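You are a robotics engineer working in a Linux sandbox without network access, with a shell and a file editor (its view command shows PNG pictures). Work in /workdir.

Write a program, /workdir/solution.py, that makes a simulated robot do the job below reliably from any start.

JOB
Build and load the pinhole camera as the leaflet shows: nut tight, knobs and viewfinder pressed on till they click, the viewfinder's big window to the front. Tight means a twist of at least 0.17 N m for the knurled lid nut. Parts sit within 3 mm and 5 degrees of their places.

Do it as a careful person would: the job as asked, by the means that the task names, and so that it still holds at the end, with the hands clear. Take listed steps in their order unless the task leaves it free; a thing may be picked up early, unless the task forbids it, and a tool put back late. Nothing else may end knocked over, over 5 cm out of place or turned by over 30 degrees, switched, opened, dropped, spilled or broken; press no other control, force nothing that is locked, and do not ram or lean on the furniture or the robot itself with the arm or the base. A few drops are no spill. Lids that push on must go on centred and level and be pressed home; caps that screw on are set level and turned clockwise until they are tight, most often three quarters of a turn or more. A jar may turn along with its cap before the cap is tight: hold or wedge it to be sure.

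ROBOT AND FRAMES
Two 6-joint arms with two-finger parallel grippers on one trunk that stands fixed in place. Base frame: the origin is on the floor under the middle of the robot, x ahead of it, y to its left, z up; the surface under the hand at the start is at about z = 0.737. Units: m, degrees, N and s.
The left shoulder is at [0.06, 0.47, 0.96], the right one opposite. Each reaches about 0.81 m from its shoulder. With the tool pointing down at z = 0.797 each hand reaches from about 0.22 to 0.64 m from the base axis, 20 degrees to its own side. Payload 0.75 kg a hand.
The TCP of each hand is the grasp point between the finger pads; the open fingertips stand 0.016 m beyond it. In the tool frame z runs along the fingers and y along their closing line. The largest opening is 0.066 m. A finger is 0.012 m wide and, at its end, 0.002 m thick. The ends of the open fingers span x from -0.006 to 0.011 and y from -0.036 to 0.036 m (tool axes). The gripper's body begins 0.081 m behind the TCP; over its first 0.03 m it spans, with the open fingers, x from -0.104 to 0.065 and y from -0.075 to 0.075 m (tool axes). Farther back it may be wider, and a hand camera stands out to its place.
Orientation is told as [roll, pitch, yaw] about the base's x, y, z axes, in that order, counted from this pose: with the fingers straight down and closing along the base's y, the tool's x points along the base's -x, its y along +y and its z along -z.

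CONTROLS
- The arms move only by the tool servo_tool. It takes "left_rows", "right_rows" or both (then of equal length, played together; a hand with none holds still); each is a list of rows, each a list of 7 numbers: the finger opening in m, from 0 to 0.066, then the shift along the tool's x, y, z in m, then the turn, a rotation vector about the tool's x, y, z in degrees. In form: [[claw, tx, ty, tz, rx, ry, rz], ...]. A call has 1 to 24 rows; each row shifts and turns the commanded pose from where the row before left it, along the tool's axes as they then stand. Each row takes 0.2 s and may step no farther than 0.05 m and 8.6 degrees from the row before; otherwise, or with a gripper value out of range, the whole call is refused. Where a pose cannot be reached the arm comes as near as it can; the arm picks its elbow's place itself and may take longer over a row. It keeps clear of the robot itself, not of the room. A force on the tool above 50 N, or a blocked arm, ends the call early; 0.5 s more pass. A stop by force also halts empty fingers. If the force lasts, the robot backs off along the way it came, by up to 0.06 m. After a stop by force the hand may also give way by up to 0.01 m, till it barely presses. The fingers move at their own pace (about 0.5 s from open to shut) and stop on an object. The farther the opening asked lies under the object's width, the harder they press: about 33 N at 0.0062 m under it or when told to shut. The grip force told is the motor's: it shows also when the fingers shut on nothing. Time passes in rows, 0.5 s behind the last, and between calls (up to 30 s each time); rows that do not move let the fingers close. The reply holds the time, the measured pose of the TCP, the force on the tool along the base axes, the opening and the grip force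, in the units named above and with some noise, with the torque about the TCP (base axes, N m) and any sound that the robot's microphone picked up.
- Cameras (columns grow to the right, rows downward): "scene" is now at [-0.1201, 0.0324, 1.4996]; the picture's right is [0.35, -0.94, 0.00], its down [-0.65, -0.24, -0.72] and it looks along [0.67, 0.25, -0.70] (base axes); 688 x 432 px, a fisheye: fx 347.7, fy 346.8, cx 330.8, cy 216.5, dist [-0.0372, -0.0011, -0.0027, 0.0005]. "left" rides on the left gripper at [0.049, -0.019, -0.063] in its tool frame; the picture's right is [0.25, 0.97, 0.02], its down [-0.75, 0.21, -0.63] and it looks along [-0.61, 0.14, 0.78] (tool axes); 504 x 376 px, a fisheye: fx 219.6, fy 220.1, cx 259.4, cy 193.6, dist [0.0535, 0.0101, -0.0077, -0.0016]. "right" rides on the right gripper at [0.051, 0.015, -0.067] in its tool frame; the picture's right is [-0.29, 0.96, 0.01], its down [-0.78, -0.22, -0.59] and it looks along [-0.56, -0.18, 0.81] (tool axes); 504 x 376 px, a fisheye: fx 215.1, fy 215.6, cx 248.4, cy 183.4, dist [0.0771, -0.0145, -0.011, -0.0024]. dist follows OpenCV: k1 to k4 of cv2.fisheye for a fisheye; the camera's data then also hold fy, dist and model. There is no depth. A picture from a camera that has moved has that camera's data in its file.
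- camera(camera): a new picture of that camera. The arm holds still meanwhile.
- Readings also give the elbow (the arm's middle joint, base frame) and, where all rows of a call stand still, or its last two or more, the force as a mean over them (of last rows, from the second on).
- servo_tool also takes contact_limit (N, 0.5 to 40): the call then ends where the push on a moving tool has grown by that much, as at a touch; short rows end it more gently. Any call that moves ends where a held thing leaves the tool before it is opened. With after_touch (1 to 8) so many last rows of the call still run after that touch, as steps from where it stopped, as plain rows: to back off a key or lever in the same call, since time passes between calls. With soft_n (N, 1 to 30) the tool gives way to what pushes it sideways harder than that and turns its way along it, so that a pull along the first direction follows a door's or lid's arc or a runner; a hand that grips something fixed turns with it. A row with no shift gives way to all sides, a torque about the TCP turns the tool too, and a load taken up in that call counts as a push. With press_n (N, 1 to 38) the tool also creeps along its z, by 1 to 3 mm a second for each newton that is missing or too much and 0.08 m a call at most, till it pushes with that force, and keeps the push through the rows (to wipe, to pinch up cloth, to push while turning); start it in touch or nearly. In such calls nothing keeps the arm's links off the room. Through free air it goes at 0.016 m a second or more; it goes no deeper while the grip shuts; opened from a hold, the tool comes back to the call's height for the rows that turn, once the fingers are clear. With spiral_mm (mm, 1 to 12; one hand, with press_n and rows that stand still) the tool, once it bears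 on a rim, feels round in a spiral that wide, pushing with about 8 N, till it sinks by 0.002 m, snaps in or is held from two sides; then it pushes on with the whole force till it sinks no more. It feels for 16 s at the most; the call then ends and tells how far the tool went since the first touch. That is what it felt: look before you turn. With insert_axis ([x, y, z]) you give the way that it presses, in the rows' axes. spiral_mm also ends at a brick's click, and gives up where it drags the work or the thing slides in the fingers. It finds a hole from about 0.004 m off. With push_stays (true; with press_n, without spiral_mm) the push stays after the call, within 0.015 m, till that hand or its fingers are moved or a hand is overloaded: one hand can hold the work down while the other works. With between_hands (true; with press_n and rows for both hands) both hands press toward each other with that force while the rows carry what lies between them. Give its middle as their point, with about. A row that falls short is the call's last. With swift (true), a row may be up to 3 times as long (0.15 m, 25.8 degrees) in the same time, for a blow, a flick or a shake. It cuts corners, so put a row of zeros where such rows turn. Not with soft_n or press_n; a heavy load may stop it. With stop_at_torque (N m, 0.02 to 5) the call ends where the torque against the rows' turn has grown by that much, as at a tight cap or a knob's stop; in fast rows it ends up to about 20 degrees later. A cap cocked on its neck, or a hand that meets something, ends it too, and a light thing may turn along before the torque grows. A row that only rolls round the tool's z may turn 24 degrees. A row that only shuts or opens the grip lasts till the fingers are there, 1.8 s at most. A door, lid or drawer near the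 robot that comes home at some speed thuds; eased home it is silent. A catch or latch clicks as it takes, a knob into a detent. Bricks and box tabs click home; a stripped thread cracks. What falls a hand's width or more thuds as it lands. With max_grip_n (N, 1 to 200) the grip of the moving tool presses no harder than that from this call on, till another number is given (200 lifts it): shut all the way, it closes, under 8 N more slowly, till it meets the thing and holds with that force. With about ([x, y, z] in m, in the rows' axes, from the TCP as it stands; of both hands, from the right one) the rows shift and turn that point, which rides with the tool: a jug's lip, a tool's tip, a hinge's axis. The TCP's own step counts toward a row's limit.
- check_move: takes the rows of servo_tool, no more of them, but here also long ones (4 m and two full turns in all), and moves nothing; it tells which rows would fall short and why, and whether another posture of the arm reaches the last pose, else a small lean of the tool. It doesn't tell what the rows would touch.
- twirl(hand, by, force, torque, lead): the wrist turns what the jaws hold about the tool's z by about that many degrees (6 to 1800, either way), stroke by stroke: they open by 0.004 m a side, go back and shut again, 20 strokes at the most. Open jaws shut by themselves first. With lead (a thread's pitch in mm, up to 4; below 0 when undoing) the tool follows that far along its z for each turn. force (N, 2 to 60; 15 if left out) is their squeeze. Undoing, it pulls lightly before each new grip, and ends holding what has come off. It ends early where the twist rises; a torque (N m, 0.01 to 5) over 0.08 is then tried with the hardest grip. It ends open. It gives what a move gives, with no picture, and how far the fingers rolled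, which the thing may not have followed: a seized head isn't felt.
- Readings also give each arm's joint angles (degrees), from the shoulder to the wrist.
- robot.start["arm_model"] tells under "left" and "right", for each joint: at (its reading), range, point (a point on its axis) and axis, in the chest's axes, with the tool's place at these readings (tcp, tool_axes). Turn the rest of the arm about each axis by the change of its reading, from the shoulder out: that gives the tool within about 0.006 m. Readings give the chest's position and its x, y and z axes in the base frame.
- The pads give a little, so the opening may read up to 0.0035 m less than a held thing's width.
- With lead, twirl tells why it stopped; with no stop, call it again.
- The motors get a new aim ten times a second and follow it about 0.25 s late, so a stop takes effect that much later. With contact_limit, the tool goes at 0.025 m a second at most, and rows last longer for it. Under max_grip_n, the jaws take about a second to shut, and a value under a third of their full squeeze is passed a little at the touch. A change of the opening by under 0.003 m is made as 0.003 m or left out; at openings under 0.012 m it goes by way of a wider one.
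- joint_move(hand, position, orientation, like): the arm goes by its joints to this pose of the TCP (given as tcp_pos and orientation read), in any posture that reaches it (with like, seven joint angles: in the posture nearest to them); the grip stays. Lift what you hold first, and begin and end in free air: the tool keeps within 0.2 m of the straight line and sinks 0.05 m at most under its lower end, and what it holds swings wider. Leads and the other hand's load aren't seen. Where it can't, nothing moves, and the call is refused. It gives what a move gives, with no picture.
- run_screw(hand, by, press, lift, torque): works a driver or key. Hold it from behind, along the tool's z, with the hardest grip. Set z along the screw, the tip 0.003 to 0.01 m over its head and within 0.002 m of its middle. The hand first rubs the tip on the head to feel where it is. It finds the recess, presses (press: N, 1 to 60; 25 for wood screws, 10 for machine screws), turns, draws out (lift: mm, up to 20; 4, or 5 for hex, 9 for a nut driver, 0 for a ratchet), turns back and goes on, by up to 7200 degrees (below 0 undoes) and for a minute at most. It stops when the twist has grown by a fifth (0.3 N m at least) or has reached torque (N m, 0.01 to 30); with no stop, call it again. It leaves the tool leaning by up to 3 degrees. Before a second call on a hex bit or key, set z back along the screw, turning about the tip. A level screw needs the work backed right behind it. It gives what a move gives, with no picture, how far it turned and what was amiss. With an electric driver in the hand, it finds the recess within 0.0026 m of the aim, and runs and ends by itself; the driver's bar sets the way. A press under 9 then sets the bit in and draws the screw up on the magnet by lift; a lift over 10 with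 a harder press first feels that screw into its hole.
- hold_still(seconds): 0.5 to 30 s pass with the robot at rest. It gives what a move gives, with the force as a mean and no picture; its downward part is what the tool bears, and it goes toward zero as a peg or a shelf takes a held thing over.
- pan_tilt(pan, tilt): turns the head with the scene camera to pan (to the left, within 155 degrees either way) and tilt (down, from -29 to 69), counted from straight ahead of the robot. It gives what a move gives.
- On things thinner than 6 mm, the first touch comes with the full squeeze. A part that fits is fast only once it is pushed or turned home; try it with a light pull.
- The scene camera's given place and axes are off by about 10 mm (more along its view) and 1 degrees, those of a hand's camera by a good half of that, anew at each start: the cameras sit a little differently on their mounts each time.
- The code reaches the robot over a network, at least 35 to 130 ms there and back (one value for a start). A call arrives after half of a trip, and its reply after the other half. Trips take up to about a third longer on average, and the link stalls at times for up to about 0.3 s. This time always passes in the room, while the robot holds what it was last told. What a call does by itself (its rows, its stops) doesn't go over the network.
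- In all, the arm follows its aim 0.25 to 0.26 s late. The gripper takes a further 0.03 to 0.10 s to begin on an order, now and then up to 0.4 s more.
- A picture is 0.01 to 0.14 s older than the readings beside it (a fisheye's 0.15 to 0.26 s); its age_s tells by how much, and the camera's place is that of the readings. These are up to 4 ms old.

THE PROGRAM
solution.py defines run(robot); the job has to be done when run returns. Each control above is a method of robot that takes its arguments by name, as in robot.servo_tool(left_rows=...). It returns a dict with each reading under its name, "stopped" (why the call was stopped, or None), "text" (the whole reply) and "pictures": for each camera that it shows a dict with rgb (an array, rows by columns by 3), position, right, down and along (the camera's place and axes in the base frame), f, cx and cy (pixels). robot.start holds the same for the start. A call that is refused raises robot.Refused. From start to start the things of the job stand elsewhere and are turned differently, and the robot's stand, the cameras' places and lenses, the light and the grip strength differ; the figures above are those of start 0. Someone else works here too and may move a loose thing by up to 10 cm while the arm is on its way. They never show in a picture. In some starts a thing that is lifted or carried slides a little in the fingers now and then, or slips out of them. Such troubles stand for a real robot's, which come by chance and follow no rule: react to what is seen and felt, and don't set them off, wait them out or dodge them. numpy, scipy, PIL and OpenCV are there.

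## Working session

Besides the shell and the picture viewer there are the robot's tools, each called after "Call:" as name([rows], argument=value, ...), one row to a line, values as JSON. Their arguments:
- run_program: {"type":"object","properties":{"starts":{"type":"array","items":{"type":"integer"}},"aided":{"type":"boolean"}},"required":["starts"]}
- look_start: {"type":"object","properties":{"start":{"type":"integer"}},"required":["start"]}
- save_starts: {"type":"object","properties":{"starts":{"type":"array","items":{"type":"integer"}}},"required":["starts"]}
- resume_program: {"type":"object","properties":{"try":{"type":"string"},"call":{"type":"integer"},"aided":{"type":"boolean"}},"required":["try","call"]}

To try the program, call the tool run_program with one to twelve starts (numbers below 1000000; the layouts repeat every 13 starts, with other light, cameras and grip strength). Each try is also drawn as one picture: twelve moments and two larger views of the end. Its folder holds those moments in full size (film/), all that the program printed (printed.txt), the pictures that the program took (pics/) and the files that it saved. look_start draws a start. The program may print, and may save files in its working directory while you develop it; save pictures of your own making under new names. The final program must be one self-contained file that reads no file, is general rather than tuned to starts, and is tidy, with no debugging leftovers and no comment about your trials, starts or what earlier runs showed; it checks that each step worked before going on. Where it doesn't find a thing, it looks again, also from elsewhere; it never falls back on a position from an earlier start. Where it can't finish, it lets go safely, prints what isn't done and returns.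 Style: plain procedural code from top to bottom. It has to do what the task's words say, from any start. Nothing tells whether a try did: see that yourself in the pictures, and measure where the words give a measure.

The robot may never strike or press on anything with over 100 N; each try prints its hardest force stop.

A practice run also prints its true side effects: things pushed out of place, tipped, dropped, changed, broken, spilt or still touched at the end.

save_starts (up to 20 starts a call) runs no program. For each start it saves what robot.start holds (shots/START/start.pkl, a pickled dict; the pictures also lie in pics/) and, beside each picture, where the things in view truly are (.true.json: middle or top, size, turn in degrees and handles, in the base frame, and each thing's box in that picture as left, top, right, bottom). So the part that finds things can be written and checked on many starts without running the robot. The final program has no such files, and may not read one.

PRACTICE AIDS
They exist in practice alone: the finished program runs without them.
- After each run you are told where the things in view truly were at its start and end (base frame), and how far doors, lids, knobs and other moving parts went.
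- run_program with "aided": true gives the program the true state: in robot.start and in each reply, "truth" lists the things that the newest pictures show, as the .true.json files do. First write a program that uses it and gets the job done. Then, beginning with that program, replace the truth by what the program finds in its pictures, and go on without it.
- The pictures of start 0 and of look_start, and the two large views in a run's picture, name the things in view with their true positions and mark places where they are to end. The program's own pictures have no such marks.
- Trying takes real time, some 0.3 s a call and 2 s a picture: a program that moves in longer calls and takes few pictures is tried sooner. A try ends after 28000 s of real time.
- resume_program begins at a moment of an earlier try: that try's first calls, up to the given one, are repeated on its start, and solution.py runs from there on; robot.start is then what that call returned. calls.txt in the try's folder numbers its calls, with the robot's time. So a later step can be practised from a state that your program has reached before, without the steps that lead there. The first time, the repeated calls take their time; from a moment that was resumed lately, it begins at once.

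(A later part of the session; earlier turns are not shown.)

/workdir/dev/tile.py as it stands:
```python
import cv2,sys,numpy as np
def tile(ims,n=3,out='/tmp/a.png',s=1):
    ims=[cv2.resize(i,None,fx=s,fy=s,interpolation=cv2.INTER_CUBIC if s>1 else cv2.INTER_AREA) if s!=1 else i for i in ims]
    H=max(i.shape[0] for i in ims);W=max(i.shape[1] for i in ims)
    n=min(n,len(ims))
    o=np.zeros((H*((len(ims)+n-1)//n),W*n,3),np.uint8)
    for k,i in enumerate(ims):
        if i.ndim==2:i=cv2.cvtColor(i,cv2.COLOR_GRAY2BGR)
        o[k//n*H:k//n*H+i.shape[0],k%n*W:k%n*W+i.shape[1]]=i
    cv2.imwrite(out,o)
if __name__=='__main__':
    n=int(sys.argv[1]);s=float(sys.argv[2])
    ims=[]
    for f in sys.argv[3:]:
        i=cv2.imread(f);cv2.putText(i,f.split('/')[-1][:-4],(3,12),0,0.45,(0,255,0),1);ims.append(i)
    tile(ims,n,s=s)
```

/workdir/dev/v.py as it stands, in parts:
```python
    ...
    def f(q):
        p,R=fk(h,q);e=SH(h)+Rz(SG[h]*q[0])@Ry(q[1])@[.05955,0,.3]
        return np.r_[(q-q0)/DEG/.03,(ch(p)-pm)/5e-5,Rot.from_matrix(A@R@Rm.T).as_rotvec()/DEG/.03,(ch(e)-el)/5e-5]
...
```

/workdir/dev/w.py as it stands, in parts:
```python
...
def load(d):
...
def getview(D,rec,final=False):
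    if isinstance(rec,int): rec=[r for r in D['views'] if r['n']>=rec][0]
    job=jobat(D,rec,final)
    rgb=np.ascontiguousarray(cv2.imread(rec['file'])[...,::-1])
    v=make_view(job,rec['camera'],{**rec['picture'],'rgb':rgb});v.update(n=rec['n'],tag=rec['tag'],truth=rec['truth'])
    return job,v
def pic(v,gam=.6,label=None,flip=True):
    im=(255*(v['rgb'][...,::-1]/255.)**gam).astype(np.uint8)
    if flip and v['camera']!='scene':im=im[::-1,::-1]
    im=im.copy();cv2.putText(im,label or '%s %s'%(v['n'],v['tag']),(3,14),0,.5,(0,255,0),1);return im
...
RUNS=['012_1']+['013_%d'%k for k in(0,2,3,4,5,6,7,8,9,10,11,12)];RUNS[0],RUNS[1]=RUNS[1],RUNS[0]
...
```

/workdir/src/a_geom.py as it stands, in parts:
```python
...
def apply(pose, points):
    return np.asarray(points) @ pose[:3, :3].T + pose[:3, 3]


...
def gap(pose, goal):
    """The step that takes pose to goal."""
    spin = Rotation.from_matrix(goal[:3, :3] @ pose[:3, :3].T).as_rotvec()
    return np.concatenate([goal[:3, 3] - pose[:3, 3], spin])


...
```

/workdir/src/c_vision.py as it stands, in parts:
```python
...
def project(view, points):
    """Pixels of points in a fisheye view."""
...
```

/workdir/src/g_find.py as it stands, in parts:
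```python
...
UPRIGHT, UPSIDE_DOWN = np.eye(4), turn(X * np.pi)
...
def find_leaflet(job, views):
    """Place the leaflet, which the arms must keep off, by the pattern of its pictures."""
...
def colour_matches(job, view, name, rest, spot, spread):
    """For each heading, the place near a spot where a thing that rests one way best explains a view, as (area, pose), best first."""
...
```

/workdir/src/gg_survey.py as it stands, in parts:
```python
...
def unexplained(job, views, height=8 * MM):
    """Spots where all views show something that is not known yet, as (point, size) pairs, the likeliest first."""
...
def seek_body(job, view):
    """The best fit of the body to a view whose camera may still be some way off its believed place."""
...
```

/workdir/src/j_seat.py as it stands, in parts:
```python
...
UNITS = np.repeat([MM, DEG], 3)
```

```bash
cd /workdir && cat src/h_grasp.py src/i_handle.py src/ii_over.py
```

```text
# ---------------------------------------------------------------- choosing how to hold a part

PAD = np.array([3, 0, 15.4]) * MM                # the middle of the fingertips, in tool axes
ALL_ROUND = [(np.cos(a), np.sin(a), 0) for a in np.arange(0, 180, 15) * DEG]
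GRIPS = {       # pinched point (mm), closing lines, width (mm), how far the tips reach past the point (mm), drawback
    "body": [((0, -2.5, 80), ALL_ROUND, 6, 6, 0)],
    "film": [((0, 0, 59), ALL_ROUND, 25, 6, 0), ((0, 0, 25), ALL_ROUND, 23.5, 6, 1)],
    "spool": [((0, 0, 61), ALL_ROUND, 25, 6, 0), ((0, 0, 25), ALL_ROUND, 13, 6, 1)],
    "mask": [((x, 0, 61), [Y], 3, 4.5, 0.03 * abs(x)) for x in (-28, -14, 0, 14, 28)] + [((x, 0, 25), [X], 6.6, 0.5, 3) for x in (-31.7, 31.7)],
    "plate": [((0, 0, 59), [Y], 1.6, 6, 0), ((0, 0, 25), [X], 30, 0, 3)],
    "shutter": [((0, 0, 63), [Y], 4, 4.5, 0), ((0, 0, 62), [X], 26, 5, 0.5), ((0, 0, 28), [X], 26, 1, 2)],
    "lid": [((x, 0, 5), [Y], 56, 3, 0.01 * abs(x)) for x in (-60, -28, 28, 60)] + [((-29, 0, 11.5), ALL_ROUND, 6.6, 2, 2)],
    "nut": [((0, 0, 6), ALL_ROUND, 22, 3, 0)],
    "knob": [((0, 0, 23), ALL_ROUND, 22, 4, 0), ((0, 0, 7), ALL_ROUND, 6.4, 4, 0.2)],
    "finder": [((0, 0, 13), [X], 18, 5, 0), ((0, 0, 13), [Y], 26, 5, 0.1), ((0, 0, 10.5), [Z], 21, 3, 1)],
}
GRIPS["second knob"] = GRIPS["knob"]
SEATS = {       # in the leaflet's order: place on the body (mm), heights over it at which the part enters (mm), equal ways round
    "mask": ((0, 9.5, 6), [66], 2), "plate": ((0, -21.5, 6), [66], 2), "shutter": ((0, -30.55, 20), [52, 42], 1),
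    "film": ((-56.1, 6, 6), [66], 24), "spool": ((56.1, 6, 6), [66], 24), "lid": ((0, 0, TOP), [19, 5.7], 1),
    "nut": ((0, -2.5, TOP + LID), [11], 24), "knob": ((-56.05, 5.9, TOP + LID - 15), [15], 24),
    "second knob": ((56.05, 5.9, TOP + LID - 15), [15], 24), "finder": ((-29, 0, TOP + LID), [6], 1),
}
INSIDE = ("mask", "plate", "film", "spool")
DROPPED_IN = (*INSIDE, "shutter")               # these slide the last of their way by their own weight
PRESSED_ON = ("knob", "second knob", "finder")
MOST_LEAN = 52 * DEG


def lean_of(pose):
    return angle_between(pose[:3, 2], -Z)


def all_grasps(job, name):
    """Every way to pinch a part: the tool's pose in the part's frame, the width pinched, and a drawback."""
    grasps = []
    for point, closings, width, past, drawback in GRIPS[name]:
        for closing in np.vstack([closings, np.negative(closings)]):
            first = Y if abs(closing[2]) > 0.5 else -Z
            start = frame(np.cross(closing, first), closing, first, np.array(point) * job["scale"] * MM)
            for askew in (0,) if len(closings) > 1 else (0, -5, 5, -10, 10):
                for angle in np.arange(0, 360, 7.5):
                    pose = start @ turn(Y * angle * DEG) @ turn(X * askew * DEG) @ shift(past * MM * Z - PAD)
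                    grasps.append({"pose": pose, "pinch": start[:3, 3], "closing": closing, "width": width * job["scale"] * MM,
                                   "drawback": drawback + 0.12 * abs(askew)})
    return grasps


def posture_cost(job, hand, pose, rise):
    """How awkward it is for an arm to work at a pose and up to a height over it (inf if it cannot)."""
    cost = 0.0
    for height in (0, rise):
        q = angles_for(job, hand, shift(height * Z) @ pose)
        if q is None:
            return np.inf
        to_limit = np.minimum(q - LOWEST, HIGHEST - q) / (np.array([10, 10, 20, 30, 25, 20]) * DEG)
        cost = max(cost, 0.6 * np.clip(1 - to_limit, 0, 1).max() + 0.15 * abs(q[3]) + 0.03 * abs(q[5]))
    return cost


def hand_room(job, hand, pose, width, name):
    """The room that a hand at a pose leaves to all but one part; the wider parts of the hand count with a margin."""
    balls = hand_skin(job, hand, width)
    balls[:, 3] += np.clip(0.08 * (PAD[2] - balls[:, 2]), 0, 5 * MM)
    balls = carried(pose, balls)
    return min(clearance(job, balls, (name,)), room_clearance(job, balls[balls[:, 3] > 2 * MM]))


def crowding_cost(room):
    return np.inf if room < 0 else max(0.0, 1 - room / (5 * MM))


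def fits_round(job, hand, name, grasp):
    balls = carried(grasp["pose"], hand_skin(job, hand, grasp["width"] + 3 * MM))
    return (distance_to(job["shapes"][name], np.eye(4), balls[:, :3]) - balls[:, 3]).min() > -2.5 * MM


def pick_options(job, hand, name, pose):
    """The grasps with which a hand can reach a part at a pose, with their costs."""
    options = []
    for grasp in all_grasps(job, name):
        tool = pose @ grasp["pose"]
        if lean_of(tool) < MOST_LEAN:
            options.append((grasp["drawback"] + 1.5 * lean_of(tool) + posture_cost(job, hand, tool, 0.03), grasp))
    return [option for option in options if option[0] < np.inf]


def pick_opening(job, hand, name, pose, grasp):
    """The opening with which to come down on a part, and the cost of the crowding there."""
    if not fits_round(job, hand, name, grasp):
        return np.inf, OPEN
    openings = [(extra, min(OPEN, grasp["width"] + spare * MM)) for extra, spare in ((0, 22), (0.15, 14), (0.5, 8))]
    return min((extra + crowding_cost(hand_room(job, hand, pose @ grasp["pose"], width, name)), width) for extra, width in openings)


def seat_poses(job, name):
    """The equally good poses of a part in the body's frame."""
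    place, _, ways = SEATS[name]
    poses = [shift(np.array(place) * job["scale"] * MM) @ turn(Z * 2 * np.pi * k / ways) for k in range(ways)]
    if name == "nut":
        poses += [pose @ shift(2 * job["shapes"][name]["middle"]) @ turn(X * np.pi) for pose in poses]
    return poses


def best_seating(job, hand, name, grasp):
    """The cheapest way to bring a part so held to its seat: cost, seat pose in the body's frame, height of release."""
    rise = SEATS[name][1][0] * job["scale"] * MM + 0.012
    options = []
    for seat in seat_poses(job, name):
        tool = job["places"]["body"] @ seat @ grasp["pose"]
        if lean_of(tool) < (20 * DEG if name in PRESSED_ON else MOST_LEAN):
            options.append((lean_of(tool) + posture_cost(job, hand, tool, rise), seat, tool))
    best = (np.inf, None, 0.0)
    for cost, seat, tool in sorted(options, key=lambda option: option[0]):
        for drop in np.array((0, 3, 6, 9, 12, 15, 18, 22, 27, 33) if name in DROPPED_IN else (0, 2)) * MM:
            if cost + 25 * drop < best[0] and hand_room(job, hand, shift(drop * Z) @ tool, release_opening(grasp["width"]), name) > MM:
                best = (cost + 25 * drop, seat, drop)
    return best


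def release_opening(width):
    return float(np.clip(width + 7 * MM, 0.0125, OPEN))


def seating_cost(job, hand, name, grasp):
    return best_seating(job, hand, name, grasp)[0] if grasp["drawback"] < 2 else np.inf


def plan_grasp(job, name, then):
    """The best hand, grasp and opening for picking a part up, or None. then(hand, grasp) is the cost of what is to follow."""
    least, plan, pose = np.inf, None, job["places"][name]
    options = [(cost, hand, grasp) for hand in HANDS for cost, grasp in pick_options(job, hand, name, pose)]
    for cost, hand, grasp in sorted(options, key=lambda option: option[0]):
        if cost > least - 0.1:
            break
        crowding, opening = pick_opening(job, hand, name, pose, grasp)
        cost += crowding + (then(hand, grasp) if cost + crowding < least else 0)
        if cost < least:
            least, plan = cost, {**grasp, "hand": hand, "opening": opening, "cost": cost}
    return plan


def grasp_of(job, hand):
    return {"pose": inv(job[hand]["held"]), "width": job[hand]["held_width"]}
# ---------------------------------------------------------------- picking up and setting down

def freedom(pose, shifts, turns, about=(0, 0, 0), axes=np.eye(3)):
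    """Steps (mm and degrees, along given axes) that a pose may take; the turns are about a point of its own frame."""
    lever = -pose[:3, :3] @ about
    steps = [np.append(axis * size * MM, 0 * X) for axis, size in zip(axes.T, shifts)]
    return np.array(steps + [np.append(np.cross(axis, lever), axis) * size * DEG for axis, size in zip(axes.T, turns)]).T


def surroundings(job, name):
    """All other things, as (shape, pose) pairs."""
    held = {job[hand]["holds"]: tool_pose(job, hand) @ job[hand]["held"] for hand in HANDS if job[hand]["holds"]}
    return [(job["shapes"][other], pose) for other, pose in {**job["places"], **held}.items() if other != name]


def refit(job, views, name, pose, steps, enough=0.7, tries=8):
    """The best fit of a thing's edges near a pose, from several starts if the first is poor."""
    best = None
    for guess in np.random.default_rng(1).normal(size=(tries, steps.shape[1])) * np.linspace(0, 1.5, tries)[:, None] ** 0.5:
        found = fit_edges(views, job["shapes"][name], moved(pose, steps @ guess), steps, surroundings(job, name), (10, 6, 3, 2), pose)
        if best is None or found["share"] > best["share"] + 0.02:
            best = found
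        if best["share"] > enough:
            break
    return best


def update_place(job, views, name, spread=4):
    """Fit a resting thing near its known place, and keep the fit if it is good."""
    pose = job["places"][name]
    tilt = 2 if name in SLIDES else 0.4
    found = refit(job, views, name, pose, freedom(pose, (spread, spread, 1.5 * len(views)), (tilt, tilt, spread)))
    note("  place", name, found["share"], found["count"], gap(pose, found["pose"])[:3] / MM, gap(pose, found["pose"])[3:] / DEG)
    if found["share"] > SEEN:
        job["places"][name] = found["pose"]
    return found["share"] > SEEN


def update_holder(job, views, holder):
    """Fit a holder near its known place, and move what stands in it along with it."""
    before, inside = job["places"][holder], [name for name in job["places"] if holder_of(job, name) == holder]
    update_place(job, views, holder, 6)
    for name in inside:
        job["places"][name] = job["places"][holder] @ inv(before) @ job["places"][name]


def update_held(job, views, hand):
    """Fit the pose of the held part in the fingers, and keep the fit if it is good."""
    arm, tool = job[hand], tool_pose(job, hand)
    pose = tool @ arm["held"]
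    steps = freedom(pose, (2.5, 0.4, 1.5), (2.5, 3, 1), apply(inv(arm["held"]), PAD - 4 * MM * Z), tool[:3, :3])
    found = refit(job, views, arm["holds"], pose, steps, 0.6)
    note("  held", arm["holds"], found["share"], found["count"], gap(arm["held"], inv(tool) @ found["pose"])[:3] / MM, gap(arm["held"], inv(tool) @ found["pose"])[3:] / DEG)
    if found["share"] > 0.8 * SEEN:
        arm["held"] = inv(tool) @ found["pose"]
    return found["share"] > 0.8 * SEEN


def squeezed(held, grasp):
    """The pose in the tool that a part takes when the pads centre and square it."""
    pinch = apply(held, grasp["pinch"])
    closing = held[:3, :3] @ grasp["closing"]
    return shift(pinch * (1, 0, 1)) @ turn(np.cross(closing, Y)) @ shift(-pinch) @ held


def close_on(job, hand, name, grasp, pose):
    """Shut the fingers on a part at a pose. Gives whether they hold it."""
    arm = job[hand]
    set_claw(job, hand, 0)
    pause(job, hand, 2)
    note("  closed", name, arm["width"] / MM, grasp["width"] / MM, gap(inv(grasp["pose"]), inv(tool_pose(job, hand)) @ pose)[:3] / MM)
    if abs(arm["width"] + 1.5 * MM - grasp["width"]) > 4 * MM:
        return False
    arm.update(holds=name, held=squeezed(inv(tool_pose(job, hand)) @ pose, grasp), taken_from=pose,
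               held_width=grasp["width"], grip_width=arm["width"])
    job["places"].pop(name, None)
    return True


def still_holds(job, hand):
    arm = job[hand]
    return bool(arm["holds"]) and arm["width"] > max(0.2 * MM, min(0.5 * arm["grip_width"], arm["grip_width"] - 3 * MM))


def rise(job, hand, height):
    return height <= 0 or glide(job, hand, shift(height * Z) @ tool_pose(job, hand), 0.01)


def look_twice(job, hand, posture):
    """Go to a posture, taking a picture with the hand turned aside and one there. No pictures if the arm doesn't get there."""
    views = []
    for spin in () if posture is None else sorted(np.array([80, -80, 50, -50]) * DEG, key=lambda spin: (-abs(spin), abs(posture[5] + spin))):
        turned = posture + np.eye(6)[5] * spin
        if abs(turned[5]) < HIGHEST[5] and arm_clearance(job, hand, turned) > 8 * MM and travel(job, hand, turned):
            views.append(snap(job, hand))
            break
    return views + [snap(job, hand)] if travel(job, hand, posture) else []


def come_down(job, hand, goal):
    """Lower the open fingers round a part, to a pose. Gives whether they got there."""
    glide(job, hand, shift(0.018 * Z) @ goal, 0.008)
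    settle(job, hand, shift(0.018 * Z) @ goal, PAD, 1.2 * MM, 0, 3 * MM, 6)
    if length(landing(job, hand, shift(0.018 * Z) @ goal, PAD)[1][:2]) > 4 * MM:
        return False
    glide(job, hand, shift(2 * MM * Z) @ goal, 0.005)
    settle(job, hand, goal, PAD, 1.2 * MM, 0, 1.1 * MM, 6)
    height, miss, _ = landing(job, hand, goal, PAD)
    note("  down", height / MM, miss[:2] / MM)
    return height < 3 * MM and length(miss[:2]) < 3.5 * MM


def pick(job, name, plan):
    """Pick a part up as planned, checking its place from just above. Gives whether the hand holds it."""
    hand, holder = plan["hand"], holder_of(job, name)
    park(job, OTHER[hand])
    views = look_twice(job, hand, angles_for(job, hand, shift(0.03 * Z) @ job["places"][name] @ plan["pose"]))
    if views and holder:
        update_holder(job, views, holder)
    if not views or not update_place(job, views, name):
        forget(job, name)
        return False
    pose = job["places"][name]
    set_claw(job, hand, plan["opening"])
    taken = come_down(job, hand, pose @ plan["pose"]) and close_on(job, hand, name, plan, pose)
    if not taken:
        set_claw(job, hand, plan["opening"])
    rise(job, hand, 0.012 if name == "body" and taken else 0.03)
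    if not taken:
        set_claw(job, hand, OPEN)
    return taken and still_holds(job, hand)


def let_go(job, hand, height=0.035):
    """Open the fingers a little, lift the hand clear and open it wide."""
    arm = job[hand]
    set_claw(job, hand, release_opening(arm["held_width"]))
    arm["holds"] = None
    rise(job, hand, height)
    set_claw(job, hand, OPEN)


def set_down(job, hand, pose):
    """Stand the held thing on the table at a pose."""
    arm = job[hand]
    name, goal = arm["holds"], pose @ inv(arm["held"])
    above = angles_for(job, hand, shift(0.012 * Z) @ goal, 5 * DEG)
    if not travel(job, hand, above) or not still_holds(job, hand):
        return False
    settle(job, hand, shift(0.008 * Z) @ goal, PAD, 2 * MM, 0, 2 * MM, 3)
    glide(job, hand, shift(-3 * MM * Z) @ goal, 0.003, free=False)
    job["places"][name] = shift(gap(goal, tool_pose(job, hand))[:3] * (1, 1, 0)) @ pose
    let_go(job, hand)
    return True


def free_spots(job, hand, name, pose, grasp, wanted):
    """Places on the table, nearest to a wanted one first, where a hand can stand a part that now rests at a pose."""
    upright = shift(*-pose[:2, 3], job["table"] - part_skin(job, name, pose)[:, 2].min()) @ pose
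    points = np.mgrid[0.27:0.62:0.03, -0.5:0.51:0.03].reshape(2, -1).T
    for x, y in points[np.argsort(np.linalg.norm(points - wanted, axis=1))]:
        spots = [shift(x, y, 0) @ turn(Z * yaw * DEG) @ upright for yaw in range(0, 360, 30)]
        costs = [posture_cost(job, hand, spot @ grasp["pose"], 0.03) for spot in spots]
        for cost, spot in sorted(zip(costs, spots), key=lambda option: option[0])[:3]:
            skin = part_skin(job, name, spot)
            if cost < np.inf and skin[:, 0].min() > 0.26 and clearance(job, skin, (name,)) > 0.035 and not at_work_spot(job, skin):
                if hand_room(job, hand, spot @ grasp["pose"], release_opening(grasp["width"]), name) > 0.008:
                    yield spot


def at_work_spot(job, points):
    """Whether points lie where the body is worked on."""
    return bool(np.all(np.abs(apply(inv(job["work_spot"]), points[:, :3])[:, :2]) < (0.115, 0.06), 1).any())


def put_aside(job, hand):
    """Stand the held thing on a free place within easy reach, on the face it was resting on. Gives whether that worked."""
    arm = job[hand]
    spots = free_spots(job, hand, arm["holds"], arm["taken_from"], grasp_of(job, hand), (0.38, -0.2 * SIDE[hand]))
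    return any(still_holds(job, hand) and set_down(job, hand, spot) for _, spot in zip(range(5), spots))


def free_hand(job, hand):
    """Empty a hand: put aside what it holds, or open it if that has slipped out."""
    if job[hand]["holds"] and not put_aside(job, hand) and not still_holds(job, hand):
        note("LOST", job[hand]["holds"])
        job[hand]["holds"] = None
        rise(job, hand, 0.02)
        set_claw(job, hand, OPEN)


def move_part(job, name):
    """Stand a part within easy reach, off the work spot. Gives whether that worked."""
    plan = plan_grasp(job, name, lambda hand, grasp: 0)
    note("move", name, plan and (plan["hand"], round(plan["cost"], 2), round(lean_of(job["places"][name] @ plan["pose"]) / DEG)))
    return plan is not None and pick(job, name, plan) and put_aside(job, plan["hand"])


def move_to(job, name, goals):
    """Stand a thing at the first of some poses that a hand can take it to. Gives whether that worked."""
    for goal in goals:
        plan = plan_grasp(job, name, lambda hand, grasp: posture_cost(job, hand, goal @ grasp["pose"], 0.03))
        note("move to", goal[:2, 3] / MM, heading(goal[:, 0]) / DEG, plan and (plan["hand"], round(plan["cost"], 2), round(lean_of(job["places"][name] @ plan["pose"]) / DEG)))
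        if plan:
            hand = plan["hand"]
            if not pick(job, name, plan):
                return False
            update_held(job, [snap(job, hand)], hand)
            if set_down(job, hand, goal) and not update_place(job, [snap(job, hand)], name, 8):
                forget(job, name)
            return name in job["places"]
    return False


SEEN = 0.45
# ---------------------------------------------------------------- passing a part from hand to hand, to turn it over

def plan_meeting(job, hand, name, grasp):
    """How the other hand can best take over a part so held: cost, the part's pose at the meeting, the taker's grasp."""
    taker = OTHER[hand]
    giver = carried(grasp["pose"], hand_skin(job, hand, grasp["width"] + 2 * MM))
    takes = [(min(0.012, balls_apart(giver, carried(take["pose"], hand_skin(job, taker, take["width"] + 2 * MM)))), take)
             for take in all_grasps(job, name) if lean_of(take["pose"]) < DEG]
    takes = [(room, take) for room, take in takes if room > 2.5 * MM and fits_round(job, taker, name, take)]
    takes = [(room, take) for room, take in takes if seating_cost(job, taker, name, take) < np.inf]
    best = (np.inf, None, None)
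    for x, height, side, lean, spin in MEETINGS if takes else ():
        tool = shift(x, 0, job["table"] + height) @ tool_axes(SIDE[taker] * side * DEG, lean * DEG, spin * DEG)
        own = posture_cost(job, taker, tool, 0) + posture_cost(job, taker, tool @ shift(-0.05 * Z), 0)
        for room, take in takes if own < best[0] else ():
            pose = tool @ inv(take["pose"])
            cost = own + 2 * posture_cost(job, hand, pose @ grasp["pose"], 0) + 100 * (0.012 - room)
            if cost < best[0] and hand_room(job, hand, pose @ grasp["pose"], OPEN, name) > 0.02:
                best = (cost, pose, take)
    return best


def hand_over(job, hand):
    """Pass the held part to the other hand, in a grip that suits its seat. Gives whether that hand has it."""
    arm, taker, name = job[hand], OTHER[hand], job[hand]["holds"]
    _, pose, take = plan_meeting(job, hand, name, grasp_of(job, hand))
    if pose is None or not park(job, taker) or not travel(job, hand, angles_for(job, hand, pose @ inv(arm["held"]))):
        return False
    relax(job, hand)
    facing = angles_for(job, taker, tool_pose(job, hand) @ arm["held"] @ take["pose"] @ shift(-0.04 * Z), 5 * DEG)
    views = look_twice(job, taker, facing)
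    pose = tool_pose(job, hand) @ arm["held"]
    found = views and refit(job, views, name, pose, freedom(pose, (4, 4, 4), (2, 2, 2), job["shapes"][name]["middle"]), 0.7, 20)
    note("  meeting", found and found["share"], found and gap(pose, found["pose"]) / UNITS, arm["q"] / DEG, job[taker]["q"] / DEG)
    if not found or found["share"] < SEEN or not still_holds(job, hand):
        return False
    goal = found["pose"] @ take["pose"] @ shift(-MM * Z)
    set_claw(job, taker, take["width"] + 0.022)
    taken = reach_to(job, taker, goal @ shift(-0.018 * Z)) and reach_to(job, taker, goal) and close_on(job, taker, name, take, found["pose"])
    job[taker]["taken_from"] = arm["taken_from"]
    leaving = hand if taken else taker
    job[leaving]["holds"] = None
    set_claw(job, leaving, OPEN)
    glide(job, leaving, tool_pose(job, leaving) @ shift(-0.05 * Z), 0.008)
    return taken


MEETINGS = [(x, height, side, lean, spin) for x in (0.36, 0.44) for height in (0.2, 0.27) for side in (60, 90, 120)
            for lean in (30, 50, 70, 90) for spin in range(0, 360, 45)]
```

```bash
cd /workdir && cat src/j_seat.py src/k_fasten.py; cat dev/w.py dev/ed.py
```

```text
# ---------------------------------------------------------------- guiding a held part into its seat

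def body_in(job, view):
    """The body's pose as one view shows it, or None."""
    body = job["places"]["body"]
    found = refit(job, [view], "body", body, freedom(body, (3, 3, 2), (0.5, 0.5, 2), TOP * MM * Z))
    return found["pose"] if found["share"] > SEEN and found["count"] * found["share"] > 70 else None


def sight(job, hand, point):
    """Measure how the held part lies against the body, in two pictures that the other hand takes from different sides."""
    arm, other = job[hand], OTHER[hand]
    outward = heading(point - SHOULDER[other])
    now = heading(point - apply(tool_pose(job, other), job[other]["mount"][:3, 3]))
    bearings = sorted((outward + SIDE[other] * side * DEG for side in (-10, 70)), key=lambda bearing: abs(wrap(bearing - now)))
    views = [snap(job, hand)] if arm["width"] > 0.012 else []
    views += [look_at(job, other, point, 0.15, 30 * DEG, bearing, ("body",), 0.016) for bearing in bearings]
    bodies = [view and body_in(job, view) for view in views]
    if sum(body is not None for body in bodies) < 2:
        note("  sight: too few views")
        return False
    before = job["places"]["body"]
    job["places"]["body"] = [body for body in bodies if body is not None][-1]
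    views = [{**view, "pose": job["places"]["body"] @ inv(body) @ view["pose"]} for view, body in zip(views, bodies) if body is not None]
    tool = tool_pose(job, hand)
    steps = freedom(tool @ arm["held"], (2, 2, 2), (2.5, 3, 1), apply(inv(arm["held"]), PAD), tool[:3, :3])
    found = refit(job, views, arm["holds"], tool @ arm["held"], steps, 0.65, 16)
    note("  sight", len(views), found["share"], gap(arm["held"], inv(tool) @ found["pose"]) / UNITS, "body", (gap(before, job["places"]["body"]) / UNITS)[[0, 1, 5]])
    if found["share"] > SEEN:
        arm["held"] = inv(tool) @ found["pose"]
    return found["share"] > SEEN


def tool_for(job, hand, seat, height):
    """The tool pose that holds the part at a height over its seat."""
    return job["places"]["body"] @ shift(height * Z) @ seat @ inv(job[hand]["held"])


def rub(job, hand, goal, point, spread, depth):
    """Bear lightly on what is under a point of the tool and rub about till it has sunk by a depth. Gives whether it has."""
    sink(job, hand, landing(job, hand, goal, point)[0] + depth + 2.3 * MM)
    for attempt in range(11):
        height, miss, slopes = landing(job, hand, goal, point)
        note("   rub", height / MM, (miss / UNITS)[[0, 1, 5]], job[hand]["torques"][1])
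        if height < -depth or attempt == 10:
            return height < -depth
        step = wrist_step(slopes, miss + job["dice"].uniform(-1.7, 1.7, 6) * spread * (1 + attempt / 10) * (1, 1, 0, 0, 0, 20))
        step += np.sign(step) * job["dice"].uniform(0.1 * DEG, 0.35 * DEG, 6)
        step[1] = -(height + depth + 2.3 * MM + 0.2 * MM * attempt) / slopes[2, 1]
        drive(job, hand, [job[hand]["q"] + step], joints=step != 0, free=False)


def feel_in(job, hand, goal, point, spread):
    """Land the held part on the mouth of its seat a few times till it drops in. Gives whether it did."""
    for _ in range(3):
        settle(job, hand, moved(goal, job["dice"].normal(size=6) * spread * (0.5, 0.5, 0, 0, 0, 5)), point, 0.5 * MM, 6 * MM, 3 * MM, 12)
        note("   hover", landing(job, hand, goal, point)[0] / MM, landing(job, hand, goal, point)[1] / UNITS)
        if rub(job, hand, goal, point, spread, 2.2 * MM):
            return True
        sink(job, hand, landing(job, hand, goal, point)[0] - 6 * MM)
    return False


def off_seat(job, hand, seat):
    """The step from its seat to where the held part is, in the body's axes."""
    return gap(seat, inv(job["places"]["body"]) @ tool_pose(job, hand) @ job[hand]["held"])


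def enter(job, hand, seat):
    """Carry the held part to its seat and get its foot in. Gives whether it is seen to be in."""
    arm, name = job[hand], job[hand]["holds"]
    entries = np.array(SEATS[name][1]) * job["scale"] * MM
    mouth = apply(job["places"]["body"], seat[:3, 3] + (entries[0] + 0.008) * Z)
    if not travel(job, hand, angles_for(job, hand, tool_for(job, hand, seat, entries[0] + 0.014), 5 * DEG)):
        return False
    for attempt in range(4):
        if not still_holds(job, hand):
            break
        settle(job, hand, tool_for(job, hand, seat, entries[0]), arm["held"][:3, 3], 3 * MM, 11 * MM, 4 * MM)
        if not sight(job, hand, mouth):
            continue
        settle(job, hand, tool_for(job, hand, seat, entries[0]), arm["held"][:3, 3], 2 * MM, 10 * MM, 4 * MM)
        if all(feel_in(job, hand, tool_for(job, hand, seat, entry), arm["held"][:3, 3], (0.3 + 0.25 * attempt) * MM) for entry in entries):
            sink(job, hand, off_seat(job, hand, seat)[2] - entries[-1] + 7 * MM)
            sight(job, hand, mouth)
            off = off_seat(job, hand, seat)
            note("  entered", off / UNITS, entries / MM)
            if length(off[:2]) < 4 * MM and length(off[3:5]) < 5 * DEG and off[2] < entries[-1] - min(3.5 * MM, 0.3 * entries[-1]):
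                return True
        rise(job, hand, entries[0] + 0.01 - off_seat(job, hand, seat)[2])
    return False


def lower(job, hand, seat, height):
    """Slide the held part down to a height over its seat, rubbing where it sticks. Gives whether it got there."""
    start = off_seat(job, hand, seat)[2]
    for level in np.linspace(start, height, int(abs(start - height) / 0.011) + 2)[1:]:
        glide(job, hand, tool_for(job, hand, seat, level), 0.003, free=False)
        note("  lower", level / MM, off_seat(job, hand, seat) / UNITS, job[hand]["torques"][1])
        if off_seat(job, hand, seat)[2] > level + 5 * MM:
            if not rub(job, hand, tool_for(job, hand, seat, level + 5 * MM), job[hand]["held"][:3, 3], 0.5 * MM, 0):
                return False
    return True


def tamp(job, hand, name, tool):
    """Push a part that was let go in its seat down with the fingertips, feeling whether its top lies low enough."""
    top = np.array(SEATS[name][0]) * job["scale"] * MM + job["shapes"][name]["high"] * Z
    aside = 16 * MM * np.sign(apply(inv(job["places"]["body"]), SHOULDER[hand])[0]) * X * (name == "mask")
    goal = shift(apply(job["places"]["body"], top + aside + 2 * MM * Z) - apply(tool, PAD)) @ tool
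    goal = shift(5 * MM * np.sin(lean_of(tool)) * Z) @ goal
    set_claw(job, hand, 0 if name in SLIDES else 0.014)
    for _ in range(2):
        glide(job, hand, shift(8 * MM * Z) @ goal, 0.004, free=False)
        settle(job, hand, goal, PAD, MM, 7 * MM, 4 * MM, 6)
        down = rub(job, hand, goal, PAD, MM, 0)
        rise(job, hand, 0.02)
        if down:
            break
    set_claw(job, hand, OPEN)
    return down


def drop_in(job, hand, seat, drop):
    """Lower a slide or a reel that has entered, let it go just over its seat and see that it is down."""
    arm, name = job[hand], job[hand]["holds"]
    if not lower(job, hand, seat, drop + 2 * MM):
        return False
    tool = tool_for(job, hand, seat, drop)
    if name not in SLIDES:
        settle(job, hand, tool, apply(arm["held"], job["shapes"][name]["high"] * Z), 0.5 * MM, MM, 2 * MM)
    let_go(job, hand, 0.02)
    update_place(job, [snap(job, hand)], "body")
    return tamp(job, hand, name, tool)


def lay_on(job, hand, seat, height):
    """Let a part that has entered down to less than a height over its seat, and leave it there."""
    if not rub(job, hand, tool_for(job, hand, seat, height), job[hand]["held"][:3, 3], 0.5 * MM, 0):
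        return False
    let_go(job, hand)
    return True


UNITS = np.repeat([MM, DEG], 3)
# ---------------------------------------------------------------- the nut and the parts that click on

NUT_TORQUE = 0.28               # N m beyond the wrist's friction: the 0.17 asked for, and a margin for the reading's noise
NUT_OPENING = 0.034


def reach_to(job, hand, goal, within=1.5 * MM):
    """Move the fingertips straight to a pose at any lean, correcting the miss a few times. Gives whether they got near."""
    glide(job, hand, goal, 0.006)
    for _ in range(8):
        miss = gap(tool_pose(job, hand) @ shift(PAD), goal @ shift(PAD))
        if length(miss[:3]) < within:
            break
        slopes = arm_jacobian(hand, job[hand]["q"] + job[hand]["offsets"], PAD) * np.repeat([1, 0.05], 3)[:, None]
        step = np.linalg.solve(slopes.T @ slopes + np.diag([9e-3, 2e-2, 3e-3, 1e-4, 1e-4, 1e-5]), slopes.T @ (miss * np.repeat([1, 0.05], 3)))
        drive(job, hand, [job[hand]["q"] + step], joints=np.abs(step) * np.linalg.norm(slopes, axis=0) > 0.4 * within)
    note("  reach", miss / UNITS)
    return length(apply(goal, PAD) - apply(tool_pose(job, hand), PAD)) < 2.5 * within


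def steady_body(job, hand):
    """Take hold of the body's nearer end, from the side. Gives whether the hand has it."""
    body, size = job["places"]["body"], job["scale"] * MM
    end = np.sign(apply(inv(body), SHOULDER[hand])[0])
    for lean, spin in [(lean, spin) for spin in (180, 0) for lean in (65, 58, 50, 44)]:
        grasp = shift(np.array([62 * end, 0, 48]) * size) @ tool_axes(heading(-end * X), lean * DEG, spin * DEG) @ shift(-PAD)
        outside = angles_for(job, hand, body @ grasp @ shift(-0.04 * Z))
        if angles_for(job, hand, body @ grasp) is None or outside is None or arm_clearance(job, hand, outside) < 5 * MM:
            continue
        if travel(job, hand, outside):
            update_place(job, [snap(job, hand)], "body")
            reach_to(job, hand, job["places"]["body"] @ grasp @ shift(-0.022 * Z))
            reach_to(job, hand, job["places"]["body"] @ grasp, 2.5 * MM)
            set_claw(job, hand, 0)
            pause(job, hand, 2)
            note("  steady", lean, spin, job[hand]["width"] / MM)
            return abs(job[hand]["width"] - 55 * size) < 4 * MM
    return False


def leave_body(job, hand):
    if job[hand]["claw"] == 0:
        set_claw(job, hand, OPEN)
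        glide(job, hand, tool_pose(job, hand) @ shift(-0.045 * Z), 0.006)


def twist(job, hand):
    """The torque with which the wrist turns the tool clockwise: the lesser of its reading and of what the joint's lag tells."""
    arm = job[hand]
    by_lag = SIDE[hand] * (arm["aim_q"] - arm["lead"] - arm["q"])[5] * STIFFNESS[5]
    return float(min(-tool_pose(job, hand)[:3, 2] @ job["reading"][hand + "_ft_torque"], by_lag))


def roll(job, hand, angle):
    """Turn the tool clockwise about its own axis with the last joint alone."""
    return send(job, hand, [job[hand]["aim_q"] + np.eye(6)[5] * SIDE[hand] * angle] * 2)


def free_roll(job, hand, way):
    """How far the tool can be rolled one way before it meets its limit or the other arm."""
    for angle in np.arange(10, 350, 10) * DEG:
        turned = job[hand]["q"] + np.eye(6)[5] * SIDE[hand] * way * angle
        if turned[5] * SIDE[hand] * way > HIGHEST[5] or arms_apart(job, hand, turned) < 8 * MM:
            break
    return angle - 10 * DEG


def stroke_nut(job, hand):
    """Take a new grip on the nut and turn it clockwise as far as the wrist goes. Gives the torque that stopped it, or 0."""
    arm = job[hand]
    roll(job, hand, -free_roll(job, hand, -1))
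    stud = apply(job["places"]["body"], np.array(SEATS["nut"][0]) * job["scale"] * MM + (PAD[2] + 3.5 * MM) * Z)
    settle(job, hand, shift(stud) @ tool_axes(heading(-tool_pose(job, hand)[:, 0]), 0, 0), PAD * Z, 0.9 * MM, 0, 1.5 * MM, 12)
    relax(job, hand)
    idle = np.mean([twist(job, hand) for _ in range(3) if roll(job, hand, 2 * DEG)] or [0.0])
    set_claw(job, hand, 0, max_grip_n=26)
    pause(job, hand, 3)
    room, torques = free_roll(job, hand, 1), [0.0, 0.0]
    while room > 0 and min(torques[-2:]) < NUT_TORQUE and abs(arm["width"] - 21 * MM * job["scale"]) < 3.5 * MM:
        step = min(room, (12 if torques[-1] < 0.3 * NUT_TORQUE else 3 if torques[-1] < NUT_TORQUE else 1) * DEG)
        room = room - step if roll(job, hand, step) else 0
        torques.append(twist(job, hand) - idle)
    note("  stroke", idle, len(torques), np.round(torques[-6:], 2) * 100, max(torques), arm["width"] / MM, (apply(tool_pose(job, hand), 0 * Z) - stud) / MM)
    relax(job, hand)
    set_claw(job, hand, NUT_OPENING, max_grip_n=200)
    return min(torques[-2:]) * (min(torques[-2:]) >= NUT_TORQUE)


def tighten_nut(job):
    """Hold the body with one hand and screw the nut down with the other. Gives whether it is tight."""
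    hand, helper = "right", "left"
    on_stud = shift(np.array(SEATS["nut"][0]) * job["scale"] * MM + (PAD[2] + 4 * MM) * Z) @ tool_axes(0, 0, 90 * DEG)
    park(job, helper)
    views = look_twice(job, hand, angles_for(job, hand, shift(0.03 * Z) @ job["places"]["body"] @ on_stud))
    if not views or not update_place(job, views, "body"):
        return False
    tight = False
    if steady_body(job, helper) and update_place(job, [snap(job, hand)], "body"):
        set_claw(job, hand, NUT_OPENING)
        if come_down(job, hand, job["places"]["body"] @ on_stud):
            tight = any(stroke_nut(job, hand) for _ in range(12))
        rise(job, hand, 0.03)
        set_claw(job, hand, OPEN)
    leave_body(job, helper)
    return tight


def press(job, hand):
    """Push straight down with the fingertips, harder and harder, till something snaps. Gives whether it did."""
    arm = job[hand]
    start, heard = arm["aim_q"], len(job["sounds"])
    lead = -arm_jacobian(hand, arm["q"] + arm["offsets"], PAD)[2] / STIFFNESS
    for force in range(3, 46, 3):
        went = send(job, hand, [start + lead * force] * 3, 0.006)
        snapped = any(word in sound for sound in job["sounds"][heard:] for word in ("snap", "click"))
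        note("   press", force, job["reading"].get(hand + "_mean force"), apply(inv(job["places"]["body"]) @ tool_pose(job, hand), PAD) / MM)
        if snapped or not went or job["reading"][hand + "_mean force"][2] > 41:
            break
    relax(job, hand)
    return snapped


def press_on(job, hand, seat):
    """Press a knob or the viewfinder that has entered home, and let it go. Gives whether it clicked."""
    rub(job, hand, tool_for(job, hand, seat, 3 * MM), job[hand]["held"][:3, 3], 0.4 * MM, 0)
    snapped = press(job, hand)
    let_go(job, hand)
    return snapped
import sys,glob,pickle,time,json,os;sys.path.insert(0,'/workdir/dev')
for f in sorted(glob.glob('/workdir/src/*.py')): exec(compile(open(f).read(),f,'exec'))
_mv=make_view
exec(open('/workdir/dev/harness.py').read())
make_view=_mv
def note(*a): print(' '.join(('%.3g' % x if isinstance(x, float) else str(x)) for x in a))
from tile import tile
_s=open('/workdir/dev/v.py').read()
exec(_s[_s.index('def draw'):_s.index('def tpose')]+_s[_s.index('def refine'):]);F6=np.diag([.02]*3+[.1]*3)
def load(d):
    if not os.path.isdir(d): d=sorted(glob.glob('/workdir/runs/'+d.replace('_','_start')))[-1]
    D=pickle.load(open(d+'/dev.pkl','rb'));D['dir']=d
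    for c in('left','right','scene'):
        fs=sorted(glob.glob(d+'/pics/*_%s.png'%c),key=lambda f:int(os.path.basename(f).split('_')[0]));k=0
        for r in D['views']:
            if r['camera']==c:
                if r['n']>0:k+=1
                r['file']=fs[k] if k<len(fs) else None
    return D
def jobat(D,rec,final=False):
    job=copy.deepcopy(rec['job'])
    if final:
        last=D['views'][-1]['job']
        for h in HANDS:
            for k in('offsets','mount','fingers_seen'):job[h][k]=last[h][k]
        for k in('table','scale'):job[k]=last[k]
    job.setdefault('leaflet',(.8,0,0,.42));job.setdefault('dice',np.random.default_rng(0));job.setdefault('fitted',[]);job.setdefault('sounds',[])
    set_scale(job,job['scale']);return job
def getview(D,rec,final=False):
    if isinstance(rec,int): rec=[r for r in D['views'] if r['n']>=rec][0]
    job=jobat(D,rec,final)
    rgb=np.ascontiguousarray(cv2.imread(rec['file'])[...,::-1])
    v=make_view(job,rec['camera'],{**rec['picture'],'rgb':rgb});v.update(n=rec['n'],tag=rec['tag'],truth=rec['truth'])
    return job,v
def pic(v,gam=.6,label=None,flip=True):
    im=(255*(v['rgb'][...,::-1]/255.)**gam).astype(np.uint8)
    if flip and v['camera']!='scene':im=im[::-1,::-1]
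    im=im.copy();cv2.putText(im,label or '%s %s'%(v['n'],v['tag']),(3,14),0,.5,(0,255,0),1);return im
def virt(v,target,half,n=300,gam=.6,label=None,asp=1):
    p=v['pose'][:3,3];a=unit(np.array(target)-p);r=unit(np.cross(a,Z));d=np.cross(a,r)
    u,w=np.meshgrid(np.linspace(-half,half,n),np.linspace(-half*asp,half*asp,int(n*asp)))
    uv=project(v,np.array(target)+u[...,None]*r+w[...,None]*d).astype(np.float32)
    im=cv2.remap(np.ascontiguousarray(v['image'][...,::-1]),uv[...,0],uv[...,1],cv2.INTER_CUBIC)
    im=(255*np.clip(im*.85,0,1)**gam).astype(np.uint8)
    if label:cv2.putText(im,label,(3,14),0,.45,(0,120,0),1)
    return im
if os.path.exists('/tmp/a.png'):os.remove('/tmp/a.png')
RUNS=['012_1']+['013_%d'%k for k in(0,2,3,4,5,6,7,8,9,10,11,12)];RUNS[0],RUNS[1]=RUNS[1],RUNS[0]
def truthat(D,n,name):
    best=None
    for k,_,_,r in D['calls']:
        for t in r.get('truth') or []:
            if NAMES.get(t['name'])==name and (best is None or abs(k-n)<best[0]):best=(abs(k-n),t)
def offset(D):
    job=jobat(D,D['views'][-1]);return apply(job['places']['body'],np.array([0,-4,45.5])*MM*job['scale'])-D['truth']['body']['centre']
import os;os.chdir('/workdir')
def sub(f,*pairs):
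    s=open(f).read()
    for a,b in zip(pairs[::2],pairs[1::2]):
        assert a in s,(f,a); s=s.replace(a,b)
    open(f,'w').write(s)
def between(f,a,b,new):
    s=open(f).read();i=s.index(a);j=s.index(b,i) if b else len(s);open(f,'w').write(s[:i]+new+s[j:])
```

```bash
cd /workdir && cat > /tmp/t2.py <<'E'
exec(open('/workdir/dev/w.py').read())
G=pickle.load(open('/workdir/dev/G.pkl','rb'))
ims=[]
for run in RUNS[7:]:
    D=load(run);job,v=getview(D,[r for r in D['views'] if r['camera']=='scene'][0]);job['places']={};P=G[run][0];t0=time.time()
    find_leaflet(job,[v]);spots=unexplained(job,[v],.035)[:6]
    ms=sorted([colour_matches(job,v,'body',UPRIGHT,s,.08)[0] for s,_ in spots],key=lambda m:-m[0]);e=gap(P['body'],ms[0][1])/UNITS
    job['places']['body']=ms[0][1]
    j2,v2=getview(D,[r for r in D['views'] if r['tag']=='body'][0]);f=seek_body(job,v2)
    print(run,[round(m[0]*1e4) for m in ms[:3]],e[[0,1,5]].round(),f['share'],f.get('count'),'pose' in f and (gap(P['body'],f['pose'])/UNITS).round())
    ims.append(pic(v2,label=run))
tile(ims,3,.6) if False else cv2.imwrite('/tmp/a.png',np.vstack([np.hstack(ims[:3]),np.hstack(ims[3:6])])[::2,::2])
E
python3 /tmp/t2.py
```

```text
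013_7 [105, 78, 73] [-279. -697. -135.] 0.0 None False
013_8 [93, 16, 13] [-4. -9.  5.] 0.8812312838779381 743 [-1. -6. -0. -2.  1.  1.]
013_9 [66, 23, 14] [ 19. -16.  -4.] 0.8993349486190546 570 [ -2.  -5. -13.  -1.   1.   2.]
013_10 [71, 28, -28] [ 3.  4. -3.] 0.9148291167488046 669 [ 4. 16.  3.  1. -1.  3.]
013_11 [102, 25, 19] [-32.  24.   4.] 0.8213053422093894 713 [-3. -5.  0. -1.  0.  1.]
013_12 [36, 30, 29] [  -0.  278. -113.] 0.4954478737417973 216 [-57. 222.   5.  -3.  27. 155.]
```

View /tmp/a.png

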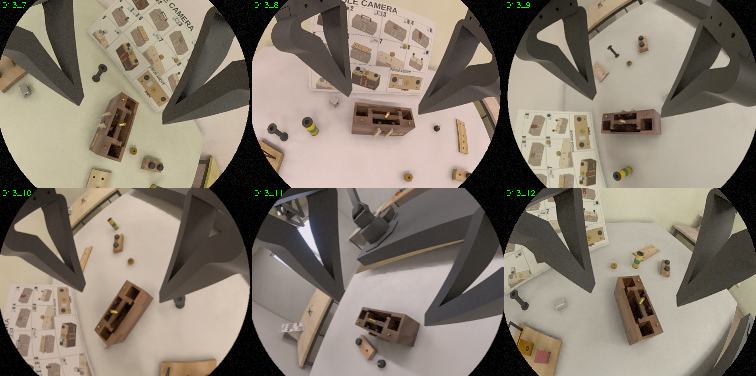

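```bash
cd /workdir && cat > /tmp/t2.py <<'E'
exec(open('/workdir/dev/w.py').read())
G=pickle.load(open('/workdir/dev/G.pkl','rb'))
ims=[]
for run in ['013_7','013_12']:
    D=load(run);job,v=getview(D,[r for r in D['views'] if r['camera']=='scene'][0]);job['places']={};P=G[run][0];t0=time.time()
    find_leaflet(job,[v]);spots=unexplained(job,[v],.035)[:6]
    im=pic(v,label=run)
    for s,sz in spots:
        a,p=colour_matches(job,v,'body',UPRIGHT,s,.08)[0]
        u=project(v,s).astype(int);w=project(v,apply(p,.035*Z)).astype(int)
        cv2.circle(im,tuple(map(int,u)),4,(0,0,255),1);cv2.line(im,tuple(map(int,u)),tuple(map(int,w)),(0,0,255),1);cv2.putText(im,'%d'%(a*1e4),tuple(map(int,w)),0,.5,(255,0,0),1)
        print(run,s.round(2),round(sz,3),round(a*1e4),p[:2,3].round(2))
    print('true',P['body'][:2,3],colour_matches(job,v,'body',UPRIGHT,P['body'][:3,3],.04)[0][0]*1e4)
    ims.append(im)
cv2.imwrite('/tmp/a.png',np.vstack(ims))
E
python3 /tmp/t2.py
```

```text
013_7 [ 0.56 -0.03  0.78] 0.288 78 [ 0.6  -0.01]
013_7 [0.49 0.29 0.78] 0.184 34 [0.49 0.3 ]
013_7 [ 0.27 -0.57  0.78] 0.031 105 [ 0.3 -0.7]
013_7 [ 0.78 -0.17  0.78] 0.028 -46 [ 0.92 -0.21]
013_7 [ 0.72 -0.11  0.78] 0.025 73 [ 0.6  -0.02]
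013_7 [ 0.85 -0.17  0.78] 0.015 0 [ 0.97 -0.1 ]
true [ 0.58 -0.  ] 76.80067792534828
013_12 [ 0.71 -0.29  0.78] 0.265 3 [ 0.67 -0.3 ]
013_12 [0.46 0.21 0.78] 0.178 36 [0.45 0.2 ]
013_12 [0.25 0.19 0.78] 0.062 29 [0.19 0.24]
013_12 [ 0.25 -0.08  0.78] 0.06 28 [ 0.18 -0.03]
013_12 [0.55 0.1  0.78] 0.047 30 [0.44 0.18]
013_12 [ 0.73 -0.02  0.78] 0.037 -12 [ 0.61 -0.09]
true [ 0.45 -0.08] 57.10185971111059
```

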